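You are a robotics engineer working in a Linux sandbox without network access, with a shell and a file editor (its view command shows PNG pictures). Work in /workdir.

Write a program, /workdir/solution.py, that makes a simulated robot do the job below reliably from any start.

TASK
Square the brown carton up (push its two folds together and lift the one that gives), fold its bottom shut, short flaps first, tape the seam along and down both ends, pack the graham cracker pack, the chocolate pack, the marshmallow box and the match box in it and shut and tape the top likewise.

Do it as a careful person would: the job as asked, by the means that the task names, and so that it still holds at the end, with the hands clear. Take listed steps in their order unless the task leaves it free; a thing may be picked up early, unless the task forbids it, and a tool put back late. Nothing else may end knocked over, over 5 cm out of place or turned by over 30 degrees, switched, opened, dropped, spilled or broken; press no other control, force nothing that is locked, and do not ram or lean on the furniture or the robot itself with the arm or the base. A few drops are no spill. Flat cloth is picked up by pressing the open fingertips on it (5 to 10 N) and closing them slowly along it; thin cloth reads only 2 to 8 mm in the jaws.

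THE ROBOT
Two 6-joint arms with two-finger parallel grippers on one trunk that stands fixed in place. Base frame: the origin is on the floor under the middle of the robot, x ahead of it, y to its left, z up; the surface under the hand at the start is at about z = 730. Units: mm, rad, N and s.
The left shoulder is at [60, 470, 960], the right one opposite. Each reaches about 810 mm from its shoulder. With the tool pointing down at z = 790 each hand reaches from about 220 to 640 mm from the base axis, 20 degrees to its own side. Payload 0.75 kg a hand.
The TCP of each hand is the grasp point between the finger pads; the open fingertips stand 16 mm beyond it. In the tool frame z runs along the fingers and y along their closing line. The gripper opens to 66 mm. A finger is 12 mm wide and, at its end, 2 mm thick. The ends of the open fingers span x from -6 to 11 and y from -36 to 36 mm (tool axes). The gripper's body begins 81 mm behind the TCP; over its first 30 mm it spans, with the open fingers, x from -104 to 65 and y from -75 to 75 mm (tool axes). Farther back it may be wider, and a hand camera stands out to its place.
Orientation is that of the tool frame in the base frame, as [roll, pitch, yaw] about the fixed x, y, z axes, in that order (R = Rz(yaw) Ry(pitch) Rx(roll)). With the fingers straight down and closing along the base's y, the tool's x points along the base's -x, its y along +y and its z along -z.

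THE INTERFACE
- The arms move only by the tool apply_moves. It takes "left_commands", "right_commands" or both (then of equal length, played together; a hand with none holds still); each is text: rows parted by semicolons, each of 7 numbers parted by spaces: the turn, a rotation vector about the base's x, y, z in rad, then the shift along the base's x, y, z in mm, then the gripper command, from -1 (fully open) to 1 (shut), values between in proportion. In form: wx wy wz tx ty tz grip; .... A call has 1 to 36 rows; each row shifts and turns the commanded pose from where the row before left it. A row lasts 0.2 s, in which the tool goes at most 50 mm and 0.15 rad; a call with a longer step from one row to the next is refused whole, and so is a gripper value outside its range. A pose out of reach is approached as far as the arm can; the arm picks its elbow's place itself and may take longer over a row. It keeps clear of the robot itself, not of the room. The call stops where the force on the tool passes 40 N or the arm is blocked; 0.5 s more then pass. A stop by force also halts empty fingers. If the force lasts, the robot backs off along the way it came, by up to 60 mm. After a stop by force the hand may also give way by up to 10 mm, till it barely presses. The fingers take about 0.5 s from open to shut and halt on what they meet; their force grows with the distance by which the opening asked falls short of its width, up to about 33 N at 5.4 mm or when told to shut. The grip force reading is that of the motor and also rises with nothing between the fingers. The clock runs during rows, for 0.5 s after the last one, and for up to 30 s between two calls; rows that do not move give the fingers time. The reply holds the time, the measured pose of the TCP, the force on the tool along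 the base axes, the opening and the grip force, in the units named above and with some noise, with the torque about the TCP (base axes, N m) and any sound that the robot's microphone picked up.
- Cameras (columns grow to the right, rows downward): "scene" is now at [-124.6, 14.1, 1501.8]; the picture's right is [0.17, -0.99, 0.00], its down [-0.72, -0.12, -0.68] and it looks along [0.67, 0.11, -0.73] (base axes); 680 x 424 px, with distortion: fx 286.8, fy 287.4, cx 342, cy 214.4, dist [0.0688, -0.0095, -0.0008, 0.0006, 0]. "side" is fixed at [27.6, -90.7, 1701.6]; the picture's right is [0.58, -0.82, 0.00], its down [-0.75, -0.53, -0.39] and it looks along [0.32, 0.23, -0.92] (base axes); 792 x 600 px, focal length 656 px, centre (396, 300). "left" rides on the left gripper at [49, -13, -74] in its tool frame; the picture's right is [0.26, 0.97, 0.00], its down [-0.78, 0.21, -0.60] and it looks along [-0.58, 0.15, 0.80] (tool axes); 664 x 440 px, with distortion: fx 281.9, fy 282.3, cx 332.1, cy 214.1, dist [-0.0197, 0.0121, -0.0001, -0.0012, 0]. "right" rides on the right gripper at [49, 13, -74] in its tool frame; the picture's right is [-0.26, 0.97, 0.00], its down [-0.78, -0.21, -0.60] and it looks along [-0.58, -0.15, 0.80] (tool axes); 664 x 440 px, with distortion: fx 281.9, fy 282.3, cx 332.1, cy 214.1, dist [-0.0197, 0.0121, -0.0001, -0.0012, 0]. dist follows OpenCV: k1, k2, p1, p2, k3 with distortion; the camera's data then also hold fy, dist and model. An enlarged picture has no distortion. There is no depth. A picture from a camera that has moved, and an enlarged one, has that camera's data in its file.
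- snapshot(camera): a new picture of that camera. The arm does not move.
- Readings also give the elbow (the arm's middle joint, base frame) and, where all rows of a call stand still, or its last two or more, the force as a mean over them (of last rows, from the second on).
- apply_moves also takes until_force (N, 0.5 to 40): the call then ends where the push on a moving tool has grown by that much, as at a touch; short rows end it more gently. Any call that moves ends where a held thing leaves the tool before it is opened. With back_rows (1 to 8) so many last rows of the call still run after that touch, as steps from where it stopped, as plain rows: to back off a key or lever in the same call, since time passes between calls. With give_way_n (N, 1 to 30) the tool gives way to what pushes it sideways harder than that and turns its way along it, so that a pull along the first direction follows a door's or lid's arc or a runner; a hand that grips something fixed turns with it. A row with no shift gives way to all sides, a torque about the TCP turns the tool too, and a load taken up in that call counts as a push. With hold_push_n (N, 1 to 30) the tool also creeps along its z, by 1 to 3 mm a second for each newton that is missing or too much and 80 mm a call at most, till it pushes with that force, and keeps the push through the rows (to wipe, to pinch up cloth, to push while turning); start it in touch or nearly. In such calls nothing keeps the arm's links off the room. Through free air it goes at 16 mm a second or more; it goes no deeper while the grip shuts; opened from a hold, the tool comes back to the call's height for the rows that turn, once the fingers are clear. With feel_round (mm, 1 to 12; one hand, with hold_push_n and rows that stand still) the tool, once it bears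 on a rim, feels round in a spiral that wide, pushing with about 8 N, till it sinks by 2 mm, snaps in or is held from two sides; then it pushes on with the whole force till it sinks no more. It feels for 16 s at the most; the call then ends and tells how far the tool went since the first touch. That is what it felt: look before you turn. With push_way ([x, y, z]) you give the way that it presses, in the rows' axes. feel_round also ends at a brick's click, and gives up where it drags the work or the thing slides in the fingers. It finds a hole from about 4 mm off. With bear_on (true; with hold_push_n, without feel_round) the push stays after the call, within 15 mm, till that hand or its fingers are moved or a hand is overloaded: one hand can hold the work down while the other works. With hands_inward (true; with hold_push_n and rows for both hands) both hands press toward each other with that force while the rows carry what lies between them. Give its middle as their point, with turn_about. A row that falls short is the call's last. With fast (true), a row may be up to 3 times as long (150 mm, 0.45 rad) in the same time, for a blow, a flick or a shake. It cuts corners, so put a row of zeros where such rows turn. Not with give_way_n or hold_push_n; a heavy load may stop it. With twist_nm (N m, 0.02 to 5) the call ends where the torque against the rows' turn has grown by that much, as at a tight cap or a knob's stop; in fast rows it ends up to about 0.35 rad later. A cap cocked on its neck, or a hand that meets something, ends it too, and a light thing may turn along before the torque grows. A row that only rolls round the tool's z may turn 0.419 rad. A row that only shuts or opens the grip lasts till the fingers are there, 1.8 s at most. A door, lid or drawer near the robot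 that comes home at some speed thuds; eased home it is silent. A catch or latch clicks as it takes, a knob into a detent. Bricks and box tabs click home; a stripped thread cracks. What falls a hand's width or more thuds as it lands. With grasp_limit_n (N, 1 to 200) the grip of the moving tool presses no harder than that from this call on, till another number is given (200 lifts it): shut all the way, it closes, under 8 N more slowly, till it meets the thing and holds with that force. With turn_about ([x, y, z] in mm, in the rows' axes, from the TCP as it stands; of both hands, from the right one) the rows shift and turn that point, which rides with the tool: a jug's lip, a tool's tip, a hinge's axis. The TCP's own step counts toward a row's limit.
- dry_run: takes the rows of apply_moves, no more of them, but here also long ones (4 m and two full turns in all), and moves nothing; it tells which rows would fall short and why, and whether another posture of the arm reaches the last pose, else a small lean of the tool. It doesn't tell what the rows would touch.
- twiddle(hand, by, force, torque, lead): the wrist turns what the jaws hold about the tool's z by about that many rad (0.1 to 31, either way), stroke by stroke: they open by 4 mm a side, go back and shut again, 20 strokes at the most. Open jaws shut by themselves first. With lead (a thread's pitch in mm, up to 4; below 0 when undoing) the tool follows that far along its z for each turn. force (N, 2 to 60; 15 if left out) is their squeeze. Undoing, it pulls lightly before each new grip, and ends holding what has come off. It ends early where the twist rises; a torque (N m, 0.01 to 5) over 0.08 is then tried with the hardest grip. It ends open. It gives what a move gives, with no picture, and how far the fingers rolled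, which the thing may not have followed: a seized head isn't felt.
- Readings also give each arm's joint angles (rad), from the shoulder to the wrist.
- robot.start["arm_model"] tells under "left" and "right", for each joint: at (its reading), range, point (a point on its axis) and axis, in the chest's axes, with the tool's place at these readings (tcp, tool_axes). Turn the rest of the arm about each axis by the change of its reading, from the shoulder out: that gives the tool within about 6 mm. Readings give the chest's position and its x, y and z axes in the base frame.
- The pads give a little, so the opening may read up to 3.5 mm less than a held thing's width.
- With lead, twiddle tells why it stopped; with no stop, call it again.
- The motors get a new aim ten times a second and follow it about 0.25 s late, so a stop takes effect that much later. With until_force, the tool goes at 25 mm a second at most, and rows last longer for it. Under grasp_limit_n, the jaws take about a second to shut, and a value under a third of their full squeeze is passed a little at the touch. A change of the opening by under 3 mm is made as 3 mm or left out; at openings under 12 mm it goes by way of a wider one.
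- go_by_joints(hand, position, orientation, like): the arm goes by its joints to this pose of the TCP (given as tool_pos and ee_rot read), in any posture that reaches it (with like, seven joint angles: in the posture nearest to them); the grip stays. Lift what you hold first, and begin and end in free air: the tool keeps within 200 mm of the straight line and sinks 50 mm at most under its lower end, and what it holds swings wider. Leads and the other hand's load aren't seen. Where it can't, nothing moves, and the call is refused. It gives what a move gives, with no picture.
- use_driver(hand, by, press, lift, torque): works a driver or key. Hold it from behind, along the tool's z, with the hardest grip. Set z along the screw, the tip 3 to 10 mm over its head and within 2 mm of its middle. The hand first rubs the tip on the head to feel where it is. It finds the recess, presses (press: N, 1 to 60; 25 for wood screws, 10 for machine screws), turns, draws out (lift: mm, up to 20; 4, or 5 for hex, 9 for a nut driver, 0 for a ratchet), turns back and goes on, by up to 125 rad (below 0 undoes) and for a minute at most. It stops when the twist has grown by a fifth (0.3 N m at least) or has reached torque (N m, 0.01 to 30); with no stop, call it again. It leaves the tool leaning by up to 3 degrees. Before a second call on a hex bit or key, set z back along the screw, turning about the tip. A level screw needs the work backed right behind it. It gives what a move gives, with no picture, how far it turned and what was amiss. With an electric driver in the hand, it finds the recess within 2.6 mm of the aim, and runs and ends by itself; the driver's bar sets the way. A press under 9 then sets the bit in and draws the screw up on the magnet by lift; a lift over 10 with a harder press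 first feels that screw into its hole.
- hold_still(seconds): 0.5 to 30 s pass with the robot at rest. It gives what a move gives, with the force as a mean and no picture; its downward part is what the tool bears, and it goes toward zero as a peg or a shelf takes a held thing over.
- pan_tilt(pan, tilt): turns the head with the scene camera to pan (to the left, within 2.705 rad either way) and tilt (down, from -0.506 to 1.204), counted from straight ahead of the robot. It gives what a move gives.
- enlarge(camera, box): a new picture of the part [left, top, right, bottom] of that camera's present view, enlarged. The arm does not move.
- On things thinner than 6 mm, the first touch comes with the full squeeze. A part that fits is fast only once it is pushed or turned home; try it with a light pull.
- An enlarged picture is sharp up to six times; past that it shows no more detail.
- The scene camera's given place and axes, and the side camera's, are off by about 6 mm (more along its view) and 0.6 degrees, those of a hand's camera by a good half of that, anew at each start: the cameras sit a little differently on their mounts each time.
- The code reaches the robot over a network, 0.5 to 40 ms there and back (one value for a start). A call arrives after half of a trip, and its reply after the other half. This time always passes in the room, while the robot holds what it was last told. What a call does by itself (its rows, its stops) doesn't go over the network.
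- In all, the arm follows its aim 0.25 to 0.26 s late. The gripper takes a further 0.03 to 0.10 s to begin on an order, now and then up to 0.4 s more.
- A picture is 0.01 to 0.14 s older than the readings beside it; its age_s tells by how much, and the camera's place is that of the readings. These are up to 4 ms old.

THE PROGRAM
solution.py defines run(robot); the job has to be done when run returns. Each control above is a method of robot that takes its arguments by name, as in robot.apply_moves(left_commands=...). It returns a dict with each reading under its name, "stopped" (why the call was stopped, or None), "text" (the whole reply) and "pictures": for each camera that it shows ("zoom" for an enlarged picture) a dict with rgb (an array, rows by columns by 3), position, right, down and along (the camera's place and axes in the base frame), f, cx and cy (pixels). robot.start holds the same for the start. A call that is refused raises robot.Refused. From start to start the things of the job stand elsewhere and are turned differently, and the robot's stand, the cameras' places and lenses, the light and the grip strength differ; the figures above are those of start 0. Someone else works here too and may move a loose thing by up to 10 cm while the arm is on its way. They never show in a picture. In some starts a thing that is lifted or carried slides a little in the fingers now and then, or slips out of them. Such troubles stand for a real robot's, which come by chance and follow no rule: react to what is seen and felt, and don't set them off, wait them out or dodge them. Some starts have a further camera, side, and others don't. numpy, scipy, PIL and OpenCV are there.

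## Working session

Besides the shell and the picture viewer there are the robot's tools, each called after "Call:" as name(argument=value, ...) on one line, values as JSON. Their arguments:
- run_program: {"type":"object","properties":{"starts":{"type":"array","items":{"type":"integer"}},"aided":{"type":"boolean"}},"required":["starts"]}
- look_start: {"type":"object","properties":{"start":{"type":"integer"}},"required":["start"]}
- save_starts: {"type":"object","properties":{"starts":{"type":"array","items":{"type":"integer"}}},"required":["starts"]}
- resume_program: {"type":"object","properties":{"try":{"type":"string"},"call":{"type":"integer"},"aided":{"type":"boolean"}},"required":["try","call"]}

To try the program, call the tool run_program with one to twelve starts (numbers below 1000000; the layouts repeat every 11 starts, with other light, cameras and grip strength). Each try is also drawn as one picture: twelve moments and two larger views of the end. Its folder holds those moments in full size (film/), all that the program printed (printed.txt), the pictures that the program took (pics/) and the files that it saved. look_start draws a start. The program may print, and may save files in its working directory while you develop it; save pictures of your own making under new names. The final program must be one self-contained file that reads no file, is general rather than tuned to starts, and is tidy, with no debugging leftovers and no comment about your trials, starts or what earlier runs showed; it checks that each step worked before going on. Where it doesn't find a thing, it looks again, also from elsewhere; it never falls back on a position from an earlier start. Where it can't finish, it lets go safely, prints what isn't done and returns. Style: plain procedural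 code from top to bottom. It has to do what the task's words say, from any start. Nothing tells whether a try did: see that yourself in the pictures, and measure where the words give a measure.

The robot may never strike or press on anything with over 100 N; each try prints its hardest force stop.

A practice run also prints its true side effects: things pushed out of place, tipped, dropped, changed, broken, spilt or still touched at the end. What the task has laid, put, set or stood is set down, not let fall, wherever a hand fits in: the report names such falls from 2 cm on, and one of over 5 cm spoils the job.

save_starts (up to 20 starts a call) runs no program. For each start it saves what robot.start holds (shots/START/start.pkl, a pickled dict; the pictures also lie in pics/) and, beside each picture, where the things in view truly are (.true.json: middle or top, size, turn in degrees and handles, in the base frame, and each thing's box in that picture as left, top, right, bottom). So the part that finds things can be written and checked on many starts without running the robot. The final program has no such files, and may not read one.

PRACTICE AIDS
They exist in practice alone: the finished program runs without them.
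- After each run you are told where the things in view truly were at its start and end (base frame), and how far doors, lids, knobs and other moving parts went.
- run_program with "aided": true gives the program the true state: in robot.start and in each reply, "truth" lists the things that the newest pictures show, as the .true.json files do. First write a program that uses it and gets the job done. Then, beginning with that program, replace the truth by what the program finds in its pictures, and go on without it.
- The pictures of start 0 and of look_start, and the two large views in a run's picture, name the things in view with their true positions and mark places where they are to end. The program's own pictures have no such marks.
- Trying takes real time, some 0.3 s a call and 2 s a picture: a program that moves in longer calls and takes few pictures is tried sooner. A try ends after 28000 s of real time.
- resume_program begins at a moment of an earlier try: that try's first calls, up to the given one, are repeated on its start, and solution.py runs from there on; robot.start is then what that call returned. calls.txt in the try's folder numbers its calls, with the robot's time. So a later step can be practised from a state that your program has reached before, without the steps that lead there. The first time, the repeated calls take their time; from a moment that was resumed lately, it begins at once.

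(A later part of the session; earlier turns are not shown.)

Call:
run_program(starts=[1,10,2,5], aided=true)

```text
start 1: the program ran to its end; ended at 296 s after 221 calls; force stops 1, the hardest at 40 N; side effects: none; picture: runs/100_start1/film.png
truly, at the start (base frame, mm): brown carton middle [377.0, 23.0, 732.0], turned -57.0 degrees; graham cracker pack middle [358.0, 307.0, 750.0], turned 100.0 degrees; brown carton inside top [339.0, -1.0, 813.0], turned -57.0 degrees; chocolate pack middle [549.0, 248.0, 743.0], turned -86.0 degrees; marshmallow box middle [448.0, 300.0, 751.0], turned -83.0 degrees; match box middle [658.0, 205.0, 743.0], turned 140.0 degrees; brown carton left bottom flap middle [284.0, 5.0, 738.0], turned to 0.0 degrees (shut 90.0, open 0.0); brown carton front bottom flap middle [300.0, -26.0, 732.0], turned to 0.0 degrees (shut 90.0, open 0.0); brown carton left wall middle [358.0, 53.0, 738.0], turned to 2.0 degrees (shut 90.0, open 0.0); brown carton back bottom flap middle [387.0, -161.0, 741.0], turned to 0.0 degrees (shut 90.0, open 0.0); brown carton back wall middle [463.0, -111.0, 741.0], turned to 178.0 degrees (shut 90.0, open 0.0); brown carton left top flap middle [431.0, 100.0, 738.0], turned to 0.0 degrees (shut 90.0, open 0.0); brown carton front top flap middle [453.0, 73.0, 732.0], turned to 0.0 degrees (shut 90.0, open 0.0); brown carton back top flap middle [540.0, -62.0, 741.0], turned to 0.0 degrees (shut 90.0, open 0.0); red tape gun middle [410.0, -370.0, 759.0], turned 13.0 degrees
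truly, at the end (base frame, mm): brown carton middle [377.0, 23.0, 732.0], turned -57.0 degrees; graham cracker pack middle [367.0, 305.0, 750.0], turned 101.0 degrees; brown carton inside top [339.0, -1.0, 813.0], turned -57.0 degrees; chocolate pack middle [549.0, 248.0, 743.0], turned -86.0 degrees; marshmallow box middle [448.0, 300.0, 751.0], turned -83.0 degrees; match box middle [713.0, 279.0, 743.0], turned 140.0 degrees; red tape gun middle [410.0, -370.0, 759.0], turned 13.0 degrees
truly, parts that move: brown carton left bottom flap turns from 90 (shut) to 0 (open) degrees: 0 at the start, 0 to 0 on the way, 0 at the end; brown carton front bottom flap turns from 90 (shut) to 0 (open) degrees: 0 at the start, 0 to 0 on the way, 0 at the end; brown carton left wall turns from 90 (shut) to 0 (open) degrees: 2 at the start, 2 to 2 on the way, 2 at the end; brown carton back bottom flap turns from 90 (shut) to 0 (open) degrees: 0 at the start, 0 to 0 on the way, 0 at the end; brown carton back wall turns from 90 (shut) to 0 (open) degrees: 178 at the start, 178 to 178 on the way, 178 at the end; brown carton left top flap turns from 90 (shut) to 0 (open) degrees: 0 at the start, 0 to 0 on the way, 0 at the end; brown carton front top flap turns from 90 (shut) to 0 (open) degrees: 0 at the start, 0 to 0 on the way, 0 at the end; brown carton back top flap turns from 90 (shut) to 0 (open) degrees: 0 at the start, 0 to 0 on the way, 0 at the end

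start 10: the program ran to its end; ended at 375 s after 293 calls; force stops 2, the hardest at 40 N; side effects: none; picture: runs/100_start10/film.png
truly, at the start (base frame, mm): brown carton middle [460.0, 10.0, 732.0], turned -90.0 degrees; graham cracker pack middle [320.0, 268.0, 750.0], turned 77.0 degrees; brown carton inside top [415.0, 10.0, 813.0], turned -90.0 degrees; chocolate pack middle [426.0, 298.0, 743.0], turned 97.0 degrees; marshmallow box middle [516.0, 245.0, 751.0], turned -89.0 degrees; match box middle [670.0, 260.0, 743.0], turned 36.0 degrees; brown carton front bottom flap middle [369.0, 10.0, 732.0], turned to 0.0 degrees (shut 90.0, open 0.0); brown carton left bottom flap middle [373.0, 45.0, 738.0], turned to 0.0 degrees (shut 90.0, open 0.0); brown carton back bottom flap middle [369.0, -150.0, 741.0], turned to 0.0 degrees (shut 90.0, open 0.0); brown carton left wall middle [460.0, 45.0, 738.0], turned to 2.0 degrees (shut 90.0, open 0.0); brown carton back wall middle [460.0, -150.0, 741.0], turned to 178.0 degrees (shut 90.0, open 0.0); brown carton right bottom flap middle [373.0, -185.0, 735.0], turned to -0.0 degrees (shut 90.0, open 0.0); brown carton left top flap middle [547.0, 45.0, 738.0], turned to 0.0 degrees (shut 90.0, open 0.0); brown carton front top flap middle [551.0, 10.0, 732.0], turned to 0.0 degrees (shut 90.0, open 0.0); brown carton back top flap middle [551.0, -150.0, 741.0], turned to 0.0 degrees (shut 90.0, open 0.0)
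truly, at the end (base frame, mm): brown carton middle [460.0, 10.0, 732.0], turned -90.0 degrees; graham cracker pack middle [299.0, 271.0, 750.0], turned 76.0 degrees; brown carton inside top [415.0, 10.0, 813.0], turned -90.0 degrees; chocolate pack middle [426.0, 298.0, 743.0], turned 97.0 degrees; marshmallow box middle [516.0, 245.0, 751.0], turned -89.0 degrees; match box middle [658.0, 268.0, 743.0], turned 35.0 degrees; red tape gun middle [474.0, -416.0, 759.0], turned 10.0 degrees
truly, parts that move: brown carton front bottom flap turns from 90 (shut) to 0 (open) degrees: 0 at the start, 0 to 0 on the way, 0 at the end; brown carton left bottom flap turns from 90 (shut) to 0 (open) degrees: 0 at the start, 0 to 0 on the way, 0 at the end; brown carton back bottom flap turns from 90 (shut) to 0 (open) degrees: 0 at the start, 0 to 0 on the way, 0 at the end; brown carton left wall turns from 90 (shut) to 0 (open) degrees: 2 at the start, 2 to 2 on the way, 2 at the end; brown carton back wall turns from 90 (shut) to 0 (open) degrees: 178 at the start, 178 to 178 on the way, 178 at the end; brown carton right bottom flap turns from 90 (shut) to 0 (open) degrees: -0 at the start, -0 to -0 on the way, -0 at the end; brown carton left top flap turns from 90 (shut) to 0 (open) degrees: 0 at the start, 0 to 0 on the way, 0 at the end; brown carton front top flap turns from 90 (shut) to 0 (open) degrees: 0 at the start, 0 to 0 on the way, 0 at the end

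start 2: the program ran to its end; ended at 389 s after 306 calls; force stops 0; side effects: none; picture: runs/100_start2/film.png
truly, at the start (base frame, mm): brown carton middle [439.0, -80.0, 732.0], turned -119.0 degrees; graham cracker pack middle [489.0, 311.0, 750.0], turned 13.0 degrees; brown carton inside top [400.0, -59.0, 813.0], turned -119.0 degrees; chocolate pack middle [403.0, 165.0, 743.0], turned -96.0 degrees; marshmallow box middle [642.0, 262.0, 751.0], turned 76.0 degrees; match box middle [525.0, 90.0, 743.0], turned -6.0 degrees; brown carton back bottom flap middle [283.0, -177.0, 741.0], turned to 0.0 degrees (shut 90.0, open 0.0); brown carton left bottom flap middle [379.0, -7.0, 738.0], turned to 0.0 degrees (shut 90.0, open 0.0); brown carton right bottom flap middle [269.0, -210.0, 735.0], turned to -0.0 degrees (shut 90.0, open 0.0); brown carton front bottom flap middle [359.0, -36.0, 732.0], turned to 0.0 degrees (shut 90.0, open 0.0); brown carton back wall middle [363.0, -221.0, 741.0], turned to 178.0 degrees (shut 90.0, open 0.0); brown carton left wall middle [456.0, -49.0, 738.0], turned to 2.0 degrees (shut 90.0, open 0.0); brown carton back top flap middle [443.0, -264.0, 741.0], turned to 0.0 degrees (shut 90.0, open 0.0); brown carton front top flap middle [519.0, -124.0, 732.0], turned to 0.0 degrees (shut 90.0, open 0.0); brown carton left top flap middle [533.0, -91.0, 738.0], turned to 0.0 degrees (shut 90.0, open 0.0)
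truly, at the end (base frame, mm): brown carton middle [439.0, -80.0, 732.0], turned -119.0 degrees; graham cracker pack middle [503.0, 310.0, 750.0], turned 12.0 degrees; brown carton inside top [400.0, -59.0, 813.0], turned -119.0 degrees; chocolate pack middle [403.0, 165.0, 743.0], turned -96.0 degrees; marshmallow box middle [694.0, 240.0, 751.0], turned 77.0 degrees; match box middle [525.0, 90.0, 743.0], turned -6.0 degrees; red tape gun middle [464.0, -404.0, 759.0], turned 14.0 degrees; brown carton right top flap middle [423.0, -293.0, 735.0], turned to -0.0 degrees (shut 90.0, open 0.0); brown carton right wall middle [346.0, -252.0, 735.0], turned to 2.0 degrees (shut 90.0, open 0.0)
truly, parts that move: brown carton back bottom flap turns from 90 (shut) to 0 (open) degrees: 0 at the start, 0 to 0 on the way, 0 at the end; brown carton left bottom flap turns from 90 (shut) to 0 (open) degrees: 0 at the start, 0 to 0 on the way, 0 at the end; brown carton right bottom flap turns from 90 (shut) to 0 (open) degrees: -0 at the start, -0 to -0 on the way, -0 at the end; brown carton front bottom flap turns from 90 (shut) to 0 (open) degrees: 0 at the start, 0 to 0 on the way, 0 at the end; brown carton back wall turns from 90 (shut) to 0 (open) degrees: 178 at the start, 178 to 178 on the way, 178 at the end; brown carton left wall turns from 90 (shut) to 0 (open) degrees: 2 at the start, 2 to 2 on the way, 2 at the end; brown carton back top flap turns from 90 (shut) to 0 (open) degrees: 0 at the start, 0 to 0 on the way, 0 at the end; brown carton front top flap turns from 90 (shut) to 0 (open) degrees: 0 at the start, 0 to 0 on the way, 0 at the end

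start 5: the program ran to its end; ended at 273 s after 204 calls; force stops 2, the hardest at 40 N; side effects: none; picture: runs/100_start5/film.png
truly, at the start (base frame, mm): brown carton middle [420.0, 32.0, 732.0], turned -80.0 degrees; graham cracker pack middle [233.0, 279.0, 750.0], turned -79.0 degrees; brown carton inside top [376.0, 24.0, 813.0], turned -80.0 degrees; chocolate pack middle [334.0, 307.0, 743.0], turned -88.0 degrees; marshmallow box middle [490.0, 386.0, 751.0], turned -136.0 degrees; match box middle [454.0, 224.0, 743.0], turned 7.0 degrees; brown carton front bottom flap middle [330.0, 15.0, 732.0], turned to 0.0 degrees (shut 90.0, open 0.0); brown carton left bottom flap middle [328.0, 51.0, 738.0], turned to 0.0 degrees (shut 90.0, open 0.0); brown carton back bottom flap middle [359.0, -142.0, 741.0], turned to 0.0 degrees (shut 90.0, open 0.0); brown carton left wall middle [414.0, 66.0, 738.0], turned to 2.0 degrees (shut 90.0, open 0.0); brown carton back wall middle [449.0, -125.0, 741.0], turned to 178.0 degrees (shut 90.0, open 0.0); brown carton left top flap middle [500.0, 82.0, 738.0], turned to 0.0 degrees (shut 90.0, open 0.0); brown carton front top flap middle [510.0, 49.0, 732.0], turned to 0.0 degrees (shut 90.0, open 0.0); brown carton back top flap middle [539.0, -109.0, 741.0], turned to 0.0 degrees (shut 90.0, open 0.0)
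truly, at the end (base frame, mm): brown carton middle [420.0, 32.0, 732.0], turned -80.0 degrees; graham cracker pack middle [235.0, 279.0, 750.0], turned -80.0 degrees; brown carton inside top [376.0, 24.0, 813.0], turned -80.0 degrees; chocolate pack middle [334.0, 307.0, 743.0], turned -88.0 degrees; marshmallow box middle [490.0, 386.0, 751.0], turned -136.0 degrees; match box middle [463.0, 221.0, 743.0], turned 7.0 degrees; red tape gun middle [438.0, -366.0, 759.0], turned 33.0 degrees
truly, parts that move: brown carton front bottom flap turns from 90 (shut) to 0 (open) degrees: 0 at the start, 0 to 0 on the way, 0 at the end; brown carton left bottom flap turns from 90 (shut) to 0 (open) degrees: 0 at the start, 0 to 0 on the way, 0 at the end; brown carton back bottom flap turns from 90 (shut) to 0 (open) degrees: 0 at the start, 0 to 0 on the way, 0 at the end; brown carton left wall turns from 90 (shut) to 0 (open) degrees: 2 at the start, 2 to 2 on the way, 2 at the end; brown carton back wall turns from 90 (shut) to 0 (open) degrees: 178 at the start, 178 to 178 on the way, 178 at the end; brown carton left top flap turns from 90 (shut) to 0 (open) degrees: 0 at the start, 0 to 0 on the way, 0 at the end; brown carton front top flap turns from 90 (shut) to 0 (open) degrees: 0 at the start, 0 to 0 on the way, 0 at the end; brown carton back top flap turns from 90 (shut) to 0 (open) degrees: 0 at the start, 0 to 0 on the way, 0 at the end
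```

```bash
cd /workdir; for s in 1 10 2 5; do echo == $s; grep -h "MODE\|STOP\|trouble" runs/100_start$s/log.txt | cut -c1-120; done
```

```text
== 1
MODE 40 edge match False Fz 3.1 z -23.9 tip 26.4 pack -37.9 turned 0.0 tilt 0
MODE 35 face match True Fz 5.2 z -3.8 tip 25.3 pack 23.4 turned 0.0 tilt 0
MODE 32 edge match True Fz 4.6 z 0.7 tip 27.0 pack 26.2 turned 0.0 tilt 0
MODE 40 face match True Fz 5.7 z -4.0 tip 27.4 pack 25.0 turned 0.0 tilt 0
MODE 0 edge graha True Fz 32.2 z -4.5 tip 26.3 pack 29.0 turned 0.0 tilt 0
   STOP stopped in row 1 (left hand): the force on the tool passed its limit at 40 N (the readings are from after the st
MODE 0 face graha False Fz 2.1 z -2.4 tip 25.7 pack 2.0 turned 0.0 tilt 0
== 10
MODE 40 edge match True Fz 8.2 z 2.9 tip 26.0 pack 22.5 turned 0.0 tilt 0
MODE 35 face match True Fz 7.7 z -2.4 tip 24.3 pack 22.8 turned 0.0 tilt 0
MODE 25 edge match True Fz 6.9 z 0.6 tip 25.2 pack 19.0 turned 0.0 tilt 0
MODE 25 face match True Fz 6.2 z -2.6 tip 26.1 pack 19.0 turned 0.0 tilt 0
MODE 32 edge match True Fz 7.2 z 1.9 tip 25.5 pack 22.5 turned 0.0 tilt 0
MODE 15 face match True Fz 9.7 z -3.6 tip 21.9 pack 19.0 turned 0.0 tilt 0
MODE 15 edge match True Fz 11.3 z -1.5 tip 20.9 pack 17.7 turned 0.0 tilt 0
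MODE 40 face match True Fz 6.2 z -2.8 tip 25.7 pack 22.8 turned 0.0 tilt 0
   STOP stopped in row 1 (left hand): the force on the tool passed its limit at 40 N (the readings are from after the st
MODE 0 edge graha False Fz 1.5 z -1.3 tip 25.3 pack 4.0 turned 0.0 tilt 0
   STOP stopped in row 1 (left hand): the force on the tool passed its limit at 40 N (the readings are from after the st
MODE 0 face graha False Fz 3.3 z -1.2 tip 25.7 pack 3.0 turned 0.0 tilt 0
== 2
MODE 40 edge marsh True Fz 7.3 z 2.7 tip 24.7 pack 22.1 turned 0.0 tilt 0
MODE 35 face marsh True Fz 7.0 z -2.7 tip 25.0 pack 22.5 turned 0.0 tilt 0
MODE 25 edge marsh True Fz 7.0 z 0.8 tip 20.5 pack 10.1 turned 0.0 tilt 26
MODE 25 face marsh True Fz 8.5 z -3.4 tip 22.1 pack 19.9 turned 1.0 tilt 0
MODE 32 edge marsh True Fz 9.9 z 1.3 tip 22.3 pack 7.9 turned 0.0 tilt 32
MODE 15 face marsh True Fz 9.4 z -3.7 tip 22.7 pack 19.9 turned 0.0 tilt 0
MODE 15 edge marsh True Fz 9.2 z -1.4 tip 22.4 pack 6.3 turned 0.0 tilt 18
MODE 40 face marsh True Fz 5.4 z -2.5 tip 23.6 pack 22.1 turned 0.0 tilt 0
MODE 0 edge graha True Fz 14.3 z -3.8 tip 24.5 pack 25.0 turned 0.0 tilt 0
MODE 0 face graha True Fz 14.9 z -3.8 tip 26.0 pack 26.0 turned -1.0 tilt 0
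== 5
MODE 25 edge match True Fz 14.4 z 1.4 tip 22.2 pack 17.5 turned 0.0 tilt 0
MODE 25 face match True Fz 11.8 z -2.0 tip 24.7 pack 22.2 turned 0.0 tilt 0
MODE 15 face match True Fz 17.6 z -2.5 tip 18.5 pack 15.0 turned 0.0 tilt 0
MODE 15 edge match True Fz 18.9 z -0.4 tip 17.8 pack 13.9 turned 0.0 tilt 0
   STOP stopped in row 1 (left hand): the force on the tool passed its limit at 40 N (the readings are from after the st
MODE 0 edge graha False Fz 1.6 z -0.9 tip 25.8 pack 3.0 turned -1.0 tilt 0
   STOP stopped in row 1 (left hand): the force on the tool passed its limit at 40 N (the readings are from after the st
MODE 0 face graha False Fz 1.1 z -0.5 tip 25.3 pack 2.0 turned 0.0 tilt 0
```

```bash
cd /workdir
for s in 19 26; do echo == $s; awk '/== insist\(fold_flaps/,/== tape_seam/' runs/098_start$s/log.txt | cut -c1-210; done; echo; for r in runs/097_start* runs/098_start*; do echo $r $(grep -A3 "^   bent" $r/log.txt | grep "box scene" | head -1 | sed 's/.*true//') '|' $(grep -A3 "^   bent" $r/log.txt | grep "box scene" | tail -1 | sed 's/.*true//'); done
```

```text
== 19
== insist(fold_flaps) call 177 t 308.2
   box scene [369.  -37.9 -45.7] [0.7 0.5 0.4] [181, 181] 478 3 true [371. -42.] -44 
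   box scene [368.5 -38.1 -45.7] [0.7 0.5 0.4] [160, 160] 458 3 true [371. -42.] -44 lw=89 rw=89
   bent l tip[315.3  15.7 910. ] err[ 12.6 -14.4  40.7] F[ 12. -14.  18.] gap0.0 r tip[428.5 -94.3 879.4] err[-6.8 11.6 10.1] F[-11.   2.   8.] gap0.0
   box scene [374.5 -40.1 -45.3] [0.9 0.7 0.4] [169, 169] 426 2 true [376. -44.] -44 
   pinched r tip[315.7 -97.3 959. ] err[-0.7  0.2 -1. ] F[ 2.  2. -0.] gap2.5
   box scene [ 365.5 -119.4  -11.7] [0.9 0.5 0.3] [151, 151] 418 1 true [ 370. -122.] -11 rbf=79
   box scene [ 365.2 -119.   -12.1] [0.8 0.5 0.4] [176, 176] 462 1 true [ 370. -122.] -11 lbf=87 lw=88 rbf=79 rw=88
   30 l tip[422.6 -55.8 969.2] err[32.5 19.3  4.8] F[-0. 27.  5.] gap0.0 r tip[ 381.1 -186.1  966.5] err[ 10.7 -16.3   2.1] F[ -8. -29.   8.] gap0.0
   TROUBLE Trouble('the long flaps jam') need:118 < fold_long:1266 < fold_flaps:1290
   T trouble C[388, -34, 861] yaw168 tilt90 bbf=18 fbf=14 lbf=87 rbf=80 lw=90 btf=-2 ftf=4
   box scene [357.3 -72.1  -0.5] [0.7 0.5 0.4] [136, 136] 420 1 true [360. -73.] 0 bbf=4
   box scene [357.3 -72.1  -0.2] [0.7 0.5 0.3] [49, 53, 51, 51, 136, 136, 65, 135, 53, 137, 67, 68] 420 1 true [360. -73.] 0 bbf=4
   pinched r tip[ 355.9 -155.2  960.3] err[-1.2 -1.3  0.3] F[ 4.  3. -0.] gap2.5
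   box scene [371.8 -44.3 -45.1] [0.7 0.5 0.4] [174, 174] 437 1 true [375. -46.] -44 bbf=4
   box scene [371.4 -43.7 -45. ] [0.6 0.5 0.4] [178, 178] 487 1 true [375. -46.] -44 bbf=4 fbf=2 lbf=87 lw=90 rbf=79 rw=90
   bent l tip[310.3  13.2 897.2] err[ 5.5 -9.7 27.8] F[ 2. -4.  6.] gap0.0 r tip[435.3 -97.9 911.6] err[-3.6 13.7 42.3] F[-9.  2. 29.] gap0.0
   box scene [394.9 -22.4 -46.3] [0.9 0.6 0.5] [127, 127] 411 1 true [398. -24.] -45 
   box scene [394.7 -22.3 -46.6] [1.  0.6 0.6] [60, 58, 33, 128, 127, 127, 126, 126, 22, 79, 81, 81] 411 1 true [398. -24.] -45 
   pinched r tip[334.8 -76.7 961.4] err[-0.5  1.7  1.4] F[-2. -3.  1.] gap2.5
   box scene [ 365.1 -122.3  -13. ] [0.7 0.8 0.5] [119, 124] 415 3 true [ 370. -122.] -12 bbf=6 btf=3 rbf=82
   box scene [ 364.9 -122.4  -13.1] [0.6 0.6 0.4] [176, 176] 442 3 true [ 370. -122.] -12 bbf=6 btf=3 fbf=3 lbf=87 lw=88 rbf=82 rw=88
   30 l tip[413.  -67.4 968.6] err[22.4 11.2  4.1] F[ 1. 17.  4.] gap0.0 r tip[ 370.1 -178.6  966.7] err[ 1.2 -5.9  2.3] F[-11. -16.   7.] gap0.0
   TROUBLE Trouble('the long flaps jam') need:118 < fold_long:1266 < fold_flaps:1290
   T trouble C[384, -42, 861] yaw167 tilt90 bbf=30 fbf=17 lbf=87 rbf=83 lw=91 btf=3
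   box scene [390.2 -98.   -4.4] [0.7 0.8 0.6] [127, 127] 450 2 true [392. -96.] -4 bbf=13
   box scene [390.2 -98.4  -4.8] [0.8 0.7 0.5] [61, 91, 50, 131, 127, 127, 127, 127, 57, 104, 104, 104] 450 2 true [392. -96.] -4 bbf=13
   pinched r tip[ 383.4 -180.4  957.7] err[ 0.2 -0.5 -2.3] F[-0. -1.  6.] gap2.5
   box scene [369.7 -49.  -42.9] [1.1 0.9 0.7] [100, 100] 409 2 true [378. -45.] -45 bbf=10
   box scene [374.  -49.9 -40.2] [1.1 0.9 0.7] [90, 90] 438 1 true [378. -45.] -45 bbf=10 btf=4 fbf=10 lbf=87 lw=90 rbf=81 rw=90
   bent l tip[308.8   5.5 889.5] err[  8.7 -10.2  20.2] F[  9. -12.   6.] gap0.0 r tip[ 438.3 -100.   902.6] err[-0.9 13.7 33.3] F[-10.   2.  23.] gap0.0
   box scene [374.5 -52.9 -43.5] [1.1 0.9 0.6] [134, 134] 488 2 true [377. -52.] -44 bbf=14
   pinched r tip[ 317.7 -112.   961.3] err[-0.4  0.2  1.3] F[2. 2. 0.] gap2.5
   box scene [ 364.6 -121.8  -10.7] [0.7 0.8 0.5] [111, 91] 422 4 true [ 368. -115.] -11 bbf=9 btf=4 rbf=86
   box scene [ 364.4 -121.9  -11.2] [0.6 0.8 0.5] [133, 116] 458 4 true [ 368. -115.] -11 bbf=9 btf=4 fbf=11 lbf=87 lw=90 rbf=86 rw=90
   30 l tip[396.  -74.9 965.5] err[7.6 2.2 1.1] F[-3. 12.  2.] gap0.0 r tip[ 371.6 -174.3  963.1] err[ 1.3 -2.3 -1.3] F[-6. -8.  2.] gap0.0
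   90 l tip[ 386.  -108.4  921.1] err[ 3. -3.  9.] F[-0. -1.  6.] gap0.0 r tip[ 375.1 -141.1  920.4] err[-0.6  2.6  8.3] F[-1. -1. 12.] gap0.0
   held l tip[ 316.9 -123.1  918.2] err[-3.5 -9.7 19.7] F[-2.  0. 16.] gap65.5
   T held C[390, -51, 861] yaw166 tilt90 rbf=90 fbf=90 bbf=90 lbf=90 btf=10 lw=90 ftf=-6
== tape_seam call 354 t 684.6
== 26
== insist(fold_flaps) call 233 t 364.1
   box scene [367.  -39.5 -41.7] [1.3 0.7 0.9] [172, 172] 406 1 true [366. -41.] -45 
   box scene [369.3 -39.8 -44.7] [0.8 0.9 0.6] [111, 111] 349 2 true [366. -41.] -45 lw=89 rw=89
   bent l tip[305.9  16.6 881.8] err[ 9.7 -7.1 12.4] F[ 10. -14.   3.] gap0.0 r tip[435.3 -83.1 903. ] err[-2.6 19.6 33.7] F[-12.   0.  19.] gap0.0
   box scene [370.  -34.8 -46.9] [0.9 0.8 0.8] [157, 157] 418 3 true [364. -41.] -44 
   pinched r tip[310.5 -91.4 959.8] err[ 0.2 -0.8 -0.2] F[ 3.  4. -1.] gap2.3
   box scene [ 371.2 -118.9  -12. ] [1.3 0.4 0.2] [169, 169] 378 1 true [ 367. -121.] -12 rbf=85
   box scene [ 371.6 -119.1  -12. ] [1.  0.4 0.2] [177, 177] 387 1 true [ 367. -121.] -12 lbf=67 lw=88 rbf=85 rw=88
   30 l tip[445.6 -42.3 967. ] err[49.7 32.4  2.6] F[ 4. 27.  4.] gap0.0 r tip[ 379.3 -184.3  956.3] err[  3.4 -15.1  -8.1] F[-13. -25.   1.] gap0.0
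   TROUBLE Trouble('the long flaps jam') need:118 < fold_long:1266 < fold_flaps:1290
   T trouble C[411, -20, 861] yaw158 tilt90 bbf=3 fbf=11 lbf=68 rbf=85 lw=92
   STOP stopped in row 1 (left hand): the arm was blocked (hand on something outside); the commanded pose is now the measured one [[-0.74, 0.57, 1.22, -0.66, 0.72, 1.01], [0.38, 0.08, 2.01, 0.96, 0.93, -1.67]]
   box scene [392.9 -94.2 -10.6] [0.6 0.4 0.3] [177, 177] 485 2 true [385. -97.] -10 
   box scene [392.9 -94.2 -10.7] [0.6 0.4 0.3] [73, 91, 34, 177, 177, 177, 37, 177, 35, 38, 61, 43] 485 2 true [385. -97.] -10 
   pinched r tip[ 377.7 -172.5  962.7] err[0.  2.1 2.7] F[-0. -0. -0.] gap2.3
   box scene [370.7 -40.7 -44.8] [0.7 0.5 0.5] [190, 190] 428 1 true [364. -42.] -45 
   box scene [370.4 -41.  -44.5] [0.6 0.6 0.6] [195, 195] 493 1 true [364. -42.] -45 lbf=67 lw=90 rbf=85 rw=90
   bent l tip[312.1  20.5 881.7] err[ 8.8 -5.7 12.3] F[ 10. -13.   3.] gap0.0 r tip[430.9 -94.7 879.1] err[-7.1 12.9  9.7] F[-13.   0.   7.] gap0.0
   box scene [370.7 -38.4 -44.7] [0.6 0.5 0.4] [201, 201] 435 1 true [364. -40.] -44 
   pinched r tip[313.4 -96.4 960.4] err[0.2 0.1 0.4] F[-2. -4. -1.] gap2.3
   box scene [ 369.  -117.6  -12.2] [0.7 0.4 0.3] [173, 173] 384 1 true [ 362. -120.] -12 rbf=86
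   box scene [ 369.2 -117.7  -12.2] [0.7 0.4 0.2] [158, 158] 377 1 true [ 362. -120.] -12 lbf=87 lw=90 rbf=86 rw=90
   30 l tip[403.3 -66.7 966.8] err[9.5 6.8 2.4] F[-3. 10.  1.] gap0.0 r tip[ 375.3 -172.   962.8] err[ 1.8 -4.1 -1.6] F[-4. -8.  2.] gap0.0
   90 l tip[ 396.2 -100.5  922.4] err[ 8.4  1.1 10.3] F[ 4. -1.  8.] gap0.0 r tip[ 381.1 -135.1  921.8] err[1.6 4.7 9.7] F[-1.  0. 13.] gap0.0
   held l tip[ 324.6 -112.4  916. ] err[-0.4 -4.3 17.5] F[-1.  1. 14.] gap65.8
   T held C[379, -42, 861] yaw170 tilt90 rbf=90 fbf=90 bbf=90 lbf=90 ftf=-4 lw=90 btf=6
== tape_seam call 354 t 614.7

runs/097_start13 [374. -47.] -44 | [ 397. -120.] -12 btf=-54
runs/097_start14 [377. -39.] -43 | [ 403. -112.] -10 btf=-54
runs/097_start15 [363. -39.] -44 | [ 395. -116.] -12 btf=-54
runs/097_start16 [378. -40.] -43 | [ 376. -116.] -11 rbf=86
runs/097_start17 [370. -43.] -46 | [ 363. -120.] -13 lbf=87 rbf=86
runs/097_start18 [371. -46.] -44 | [ 390. -113.] -12 btf=-53
runs/097_start19 |
runs/097_start20 [368. -41.] -45 | [ 366. -119.] -12 rbf=86
runs/097_start21 [371. -42.] -45 | [ 396. -122.] -12 btf=-54
runs/098_start16 |
runs/098_start17 [371. -41.] -45 | [ 397. -120.] -13 btf=-54
runs/098_start19 [376. -44.] -44 | [ 402. -120.] -11 btf=-53
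runs/098_start20 [370. -38.] -44 | [ 397. -117.] -12 btf=-54
runs/098_start22 [369. -46.] -45 | [ 393. -120.] -13 btf=-54
runs/098_start23 [372. -41.] -45 | [ 395. -120.] -10 btf=-55
runs/098_start24 |
runs/098_start25 [379. -37.] -43 | [ 407. -115.] -11 btf=-52
runs/098_start26 [364. -41.] -44 | [ 394. -115.] -11 btf=-55
runs/098_start27 [374. -38.] -44 | [ 400. -112.] -11 btf=-52
runs/098_start29 [369. -47.] -44 | [ 393. -117.] -11 btf=-53
runs/098_start32 [376. -48.] -45 | [ 395. -120.] -12 btf=-54
```

```bash
cd /workdir; for r in runs/097_start* runs/098_start*; do grep "^   bent" $r/log.txt | sed "s|^|${r:5} |; s/gap0.0//g" | cut -c1-160; done; grep -c . runs/098_start19/calls.txt; sed -n '178,190p' runs/098_start19/calls.txt | cut -c1-150
```

```text
097_start13    bent l tip[315.7  15.1 881.4] err[ 7.7 -6.1 12.1] F[ 12. -14.   2.]  r tip[433.1 -99.8 879. ] err[-8.7 13.8  9.7] F[-11.   0.   9.] 
097_start13    bent l tip[304.9  16.8 803.6] err[ 4.7 -6.1 13.2] F[  9. -11.   0.]  r tip[427.8 -94.5 799.9] err[-8.9 14.7  9.5] F[-14.  -0.  11.] 
097_start14    bent l tip[309.4  16.2 882.2] err[ 7.2 -5.3 12.8] F[ 10. -12.   3.]  r tip[ 429.6 -100.3  878.5] err[-8.8 10.5  9.2] F[-12.  -0.   7.] 
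097_start14    bent l tip[302.2  18.8 801. ] err[ 8.3 -6.8 10.6] F[  8. -10.   1.]  r tip[426.9 -89.2 798.7] err[-9.4 10.9  8.4] F[-12.  -0.   6.] 
097_start15    bent l tip[309.8  20.6 881.6] err[ 8.1 -5.8 12.3] F[ 11. -12.   2.]  r tip[431.3 -91.8 878.5] err[-7.2 13.6  9.1] F[-12.   1.  10.] 
097_start15    bent l tip[307.2  18.  800.1] err[ 7.2 -7.8  9.7] F[ 7. -9.  1.]  r tip[428.4 -92.6 798.2] err[-9.9 11.7  7.9] F[-13.  -0.   8.] 
097_start16    bent l tip[318.4  19.9 882. ] err[ 7.7 -5.2 12.7] F[ 12. -13.   2.]  r tip[436.5 -98.1 876.5] err[-8.1 11.6  7.2] F[-13.  -1.   6.] 
097_start17    bent l tip[313.4  20.7 882.9] err[ 7.4 -4.7 13.6] F[ 10. -14.   3.]  r tip[430.2 -98.5 876.6] err[-7.5 12.9  7.2] F[-11.  -1.   6.] 
097_start18    bent l tip[313.4  12.6 881.1] err[ 9.  -4.4 11.8] F[ 13. -15.   3.]  r tip[ 432.5 -103.3  880.2] err[-7.4 12.7 10.9] F[-13.   1.  10.] 
097_start18    bent l tip[304.1  20.  803.2] err[ 6.8 -3.7 12.9] F[ 10. -12.   1.]  r tip[428.1 -91.3 799.6] err[-9.9 12.7  9.2] F[-15.  -1.  10.] 
097_start20    bent l tip[312.1  20.  880.9] err[ 8.8 -5.2 11.6] F[ 10. -13.   3.]  r tip[429.9 -97.1 878. ] err[-7.3 12.5  8.6] F[-13.   0.   8.] 
097_start21    bent l tip[314.7  22.8 881.3] err[ 8.6 -4.4 12. ] F[ 12. -13.   2.]  r tip[433.2 -95.4 878.9] err[-6.3 12.8  9.6] F[-14.   0.   9.] 
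097_start21    bent l tip[307.9  18.7 802.5] err[ 7.1 -6.1 12.1] F[  8. -10.   2.]  r tip[428.5 -95.7 797.3] err[-8.8 11.7  6.9] F[-10.   1.   6.] 
098_start17    bent l tip[315.8  24.4 883. ] err[ 8.2 -5.5 13.7] F[ 11. -15.   3.]  r tip[434.6 -94.  878.6] err[-5.5 12.2  9.2] F[-14.   1.   7.] 
098_start17    bent l tip[311.9  20.1 804.1] err[ 7.2 -6.  13.7] F[ 10. -12.   1.]  r tip[434.7 -93.6 799.3] err[-6.2 12.8  8.9] F[-12.   1.   8.] 
098_start19    bent l tip[315.3  15.7 910. ] err[ 12.6 -14.4  40.7] F[ 12. -14.  18.]  r tip[428.5 -94.3 879.4] err[-6.8 11.6 10.1] F[-11.   2.   8.] 
098_start19    bent l tip[310.3  13.2 897.2] err[ 5.5 -9.7 27.8] F[ 2. -4.  6.]  r tip[435.3 -97.9 911.6] err[-3.6 13.7 42.3] F[-9.  2. 29.] 
098_start19    bent l tip[308.8   5.5 889.5] err[  8.7 -10.2  20.2] F[  9. -12.   6.]  r tip[ 438.3 -100.   902.6] err[-0.9 13.7 33.3] F[-10.   2.  23.] 
098_start19    bent l tip[307.7  17.4 800.9] err[  7.8 -10.6  10.5] F[  9. -12.   1.]  r tip[428.5 -92.6 798. ] err[-8.3 11.1  7.7] F[-11.  -1.   8.] 
098_start20    bent l tip[313.6  21.6 880.9] err[ 9.6 -4.7 11.5] F[ 12. -15.   3.]  r tip[433.2 -93.7 879. ] err[-5.6 13.7  9.7] F[-14.   1.   7.] 
098_start20    bent l tip[309.5  17.  800.5] err[ 8.5 -8.4 10.1] F[  9. -12.   1.]  r tip[430.  -93.6 798.6] err[-9.3 11.3  8.2] F[-14.  -1.   9.] 
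098_start22    bent l tip[316.1  21.1 882.8] err[10.6 -4.  13.5] F[ 10. -12.   3.]  r tip[429.7 -99.8 877.4] err[-7.7 11.9  8.1] F[-12.   0.   9.] 
098_start22    bent l tip[311.3  22.8 802.7] err[ 8.3 -2.9 12.4] F[ 7. -8.  1.]  r tip[432.4 -93.5 801.2] err[-8.3 11.6 10.8] F[-16.  -1.  11.] 
098_start23    bent l tip[317.4  21.3 883.6] err[ 8.8 -6.7 14.2] F[ 13. -15.   3.]  r tip[429.2 -97.  880.5] err[-8.5 14.3 11.2] F[-12.   2.  11.] 
098_start23    bent l tip[309.2  21.2 802.6] err[ 8.6 -6.5 12.3] F[ 10. -10.   0.]  r tip[428.9 -89.  802.3] err[-9.7 13.9 11.9] F[-12.   0.   9.] 
098_start25    bent l tip[314.7  21.1 883.2] err[ 7.6 -4.7 13.9] F[ 11. -12.   2.]  r tip[432.5 -97.8 879.1] err[-8.8 10.9  9.7] F[-13.  -1.   6.] 
098_start25    bent l tip[307.7  19.3 803.1] err[ 6.1 -7.3 12.8] F[ 8. -9.  1.]  r tip[430.1 -92.3 799.2] err[-8.4 12.9  8.9] F[-12.   0.   6.] 
098_start26    bent l tip[305.9  16.6 881.8] err[ 9.7 -7.1 12.4] F[ 10. -14.   3.]  r tip[435.3 -83.1 903. ] err[-2.6 19.6 33.7] F[-12.   0.  19.] 
098_start26    bent l tip[312.1  20.5 881.7] err[ 8.8 -5.7 12.3] F[ 10. -13.   3.]  r tip[430.9 -94.7 879.1] err[-7.1 12.9  9.7] F[-13.   0.   7.] 
098_start26    bent l tip[307.9  18.9 801.7] err[ 9.5 -7.  11.3] F[ 10. -10.   1.]  r tip[431.  -89.4 799.5] err[-7.  13.5  9.1] F[-14.  -2.  10.] 
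098_start27    bent l tip[311.2  18.1 880.6] err[ 6.3 -6.2 11.2] F[ 10. -14.   3.]  r tip[432.3 -98.1 878.7] err[-8.  10.8  9.3] F[-13.   0.   7.] 
098_start27    bent l tip[302.5  20.5 800.7] err[ 5.6 -7.3 10.4] F[  8. -10.   0.]  r tip[427.5 -88.  798.1] err[-9.6 12.2  7.8] F[-13.  -0.   6.] 
098_start29    bent l tip[314.2  15.7 881.6] err[ 9.2 -4.7 12.3] F[ 12. -14.   2.]  r tip[ 429.4 -105.3  878.8] err[-8.2 10.4  9.4] F[-13.   1.   9.] 
098_start29    bent l tip[307.   19.5 801.7] err[ 6.8 -4.5 11.4] F[  7. -10.   1.]  r tip[428.3 -95.4 799.4] err[-11.1   9.8   9.1] F[-14.  -2.  10.] 
098_start32    bent l tip[317.9  17.6 882.8] err[ 8.9 -3.5 13.5] F[ 10. -13.   3.]  r tip[ 436.9 -101.9  879.1] err[-5.9 11.9  9.7] F[-13.   0.   9.] 
098_start32    bent l tip[309.8  21.  802.4] err[ 7.5 -5.6 12. ] F[  9. -10.   1.]  r tip[431.8 -93.1 799.6] err[-7.6 11.9  9.2] F[-12.   0.   8.] 
988
178 308.3 s enlarge
179 309.4 s apply_moves
180 314.5 s apply_moves
181 319.3 s apply_moves
182 319.4 s enlarge
183 320.2 s apply_moves
184 321.0 s apply_moves
185 321.8 s apply_moves
186 322.5 s apply_moves
187 323.3 s apply_moves
188 324.1 s apply_moves
189 331.8 s apply_moves
190 332.9 s apply_moves
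```

```bash
cd /workdir; sed -n '56,104p' runs/098_start27/log.txt | cut -c1-190 | sed 's/a rip[^ ]*/R/g'
```

```text
   locate right red [ 470.2 -457.3   55.5] [0.2 0.3 0.2] 365 [84.  0.  0.]
   locate right red [ 468.6 -459.8   55.7] [0.4 0.3 0.2] 281 [82.  4.  0.]
   took r tip[ 449.2 -518.7  744.4] err[-0.4  0.8 -0.6] F[ 2. -3.  4.] gap21.8
   gun [ 468.6 -459.8   55.7] ([479.0, -450.0, 759.0], 56.0, 0)
   swung -3.8 score 54
   box scene [ 366.6 -122.9  -11.1] [1.  0.7 0.4] [89, 89] 418 0 true [ 371. -119.] -11 bbf=90 fbf=90 ftf=-4 lbf=90 lw=89 rbf=90 rw=89
    sighted read 124 19 40 p80 true None tq 0.08 gap 21.8
    press 6 read 109 -9 -56 p83 true None tq -0.60 gap 22.7
    up read 105 -12 -9 p83 true 133 -8 -13 p76 tq -0.97 gap 23.0 rip, rip
   swung -5.8 score 53
   box scene [ 367.  -123.8  -11.6] [1.  0.7 0.4] [98, 98] 412 0 true [ 371. -120.] -11 bbf=90 fbf=90 ftf=-4 lbf=90 lw=89 rbf=90 rw=89
    sighted read 123 9 41 p80 true None tq 0.11 gap 21.8
    down 8 read 96 1 18 p78 true None tq 0.10 gap 21.8 rip
    top read 47 1 18 p74 true 52 -3 13 p74 tq -0.13 gap 21.8 rip, rip, rip
   box scene [ 368.8 -116.7  -11.1] [0.6 0.5 0.4] [139, 139] 489 1 true [ 372. -114.] -11 bbf=90 btf=2 fbf=90 lbf=90 lw=89 rbf=90 rw=89
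    top read -112 -1 15 p62 true -96 -8 12 p59 tq -0.69 gap 22.1 snap
   holding l tip[ 397.9 -129.2  919.9] err[-0.4 -6.7 23.4] F[ 2. -2. 13.] gap65.9
    press 3 read -130 -0 -9 p24 true None tq 0.95 gap 23.0 rip
    down read -128 3 -45 p24 true -129 6 -68 p30 tq 1.11 gap 23.0 rip
   box scene [ 369.7 -115.7  -11.5] [0.7 0.6 0.4] [126, 126] 479 1 true [ 373. -113.] -11 bbf=90 rbf=90
   tape [ 14   3   1   1   2   1   1   2   1   2   2   2   1   2   2   2   3   2   2   2   2   2   3   2   5   1   1   4   1   2   1   2   1   4   1   2   1   2  70  76  79  77  78  76  77  
  76  80 148]
   tape [ 1  1  2  1  3 70 77 81 79 83 83]
   tape [21  9  8  8  9  9 13 13 13 15 15]
   TROUBLE Trouble('a part of the seam is bare') need:118
   T trouble C[389, -33, 861] yaw169 tilt90 bbf=90 rbf=90 snap
   box scene [ 369.6 -115.5  -11.5] [0.7 0.6 0.4] [129, 129] 485 1 true [ 373. -113.] -11 bbf=90 rbf=90
   holding l tip[ 323.1 -114.3  918.8] err[-2.5 -7.8 22.3] F[-2.  1. 15.] gap65.9
   locate scene red [ 483.2 -443.8   58. ] [0.4 0.5 0.4] 396 [94.  1.  0.]
   locate right red [ 477.1 -448.7   55.5] [0.2 0.3 0.1] 351 [83.  1.  0.]
   locate right red [ 475.7 -450.9   55.9] [0.4 0.2 0.1] 292 [83.  3.  0.]
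   took r tip[ 455.2 -509.1  744.4] err[-1.7  1.5 -0.6] F[ 0. -4.  4.] gap21.8
   gun [ 475.7 -450.9   55.9] ([486.0, -442.0, 759.0], 56.0, 0)
   swung -3.2 score 63
   box scene [ 369.3 -122.6  -11.4] [0.9 1.1 0.6] [93, 93] 407 1 true [ 374. -119.] -11 bbf=90 fbf=90 lbf=90 lw=89 rbf=90 rw=89
    sighted read 121 20 39 p80 true None tq 0.17 gap 21.8
    press 3 read 120 -8 -55 p83 true None tq -0.61 gap 22.1
    up read 112 -11 -9 p83 true 133 -1 -9 p78 tq -0.69 gap 22.7 rip
   swung -6.5 score 61
   box scene [ 369.8 -123.4  -12. ] [1.  0.7 0.4] [92, 92] 402 0 true [ 374. -119.] -11 bbf=90 fbf=90 lbf=90 lw=89 rbf=90 rw=89
    sighted read 121 14 38 p80 true None tq 0.16 gap 21.8
    down -0 read 96 2 12 p79 true None tq 0.18 gap 21.8 rip
    top read 50 0 13 p74 true 52 -2 12 p74 tq -0.15 gap 21.8 rip, rip, rip
   box scene [ 371.2 -117.3  -11.4] [0.8 0.6 0.4] [107, 107] 402 1 true [ 375. -115.] -11 bbf=90 fbf=90 lbf=90 lw=89 rbf=90 rw=89
    top read -111 -0 8 p63 true -94 -6 11 p59 tq -0.71 gap 22.4 rip, rip, rip, rip, rip rip, rip, rip
   holding l tip[ 399.6 -129.8  919.8] err[-1.1 -6.6 23.3] F[ 1. -2. 13.] gap65.9
    press 6 read -123 1 -4 p24 true None tq 1.07 gap 23.0 rip
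    down read -116 4 -36 p24 true -124 3 -59 p31 tq 1.03 gap 23.7 rip
   box scene [ 376.3 -119.5  -12.4] [0.7 0.6 0.4] [118, 118] 480 1 true [ 380. -116.] -12 bbf=90 rbf=90
```

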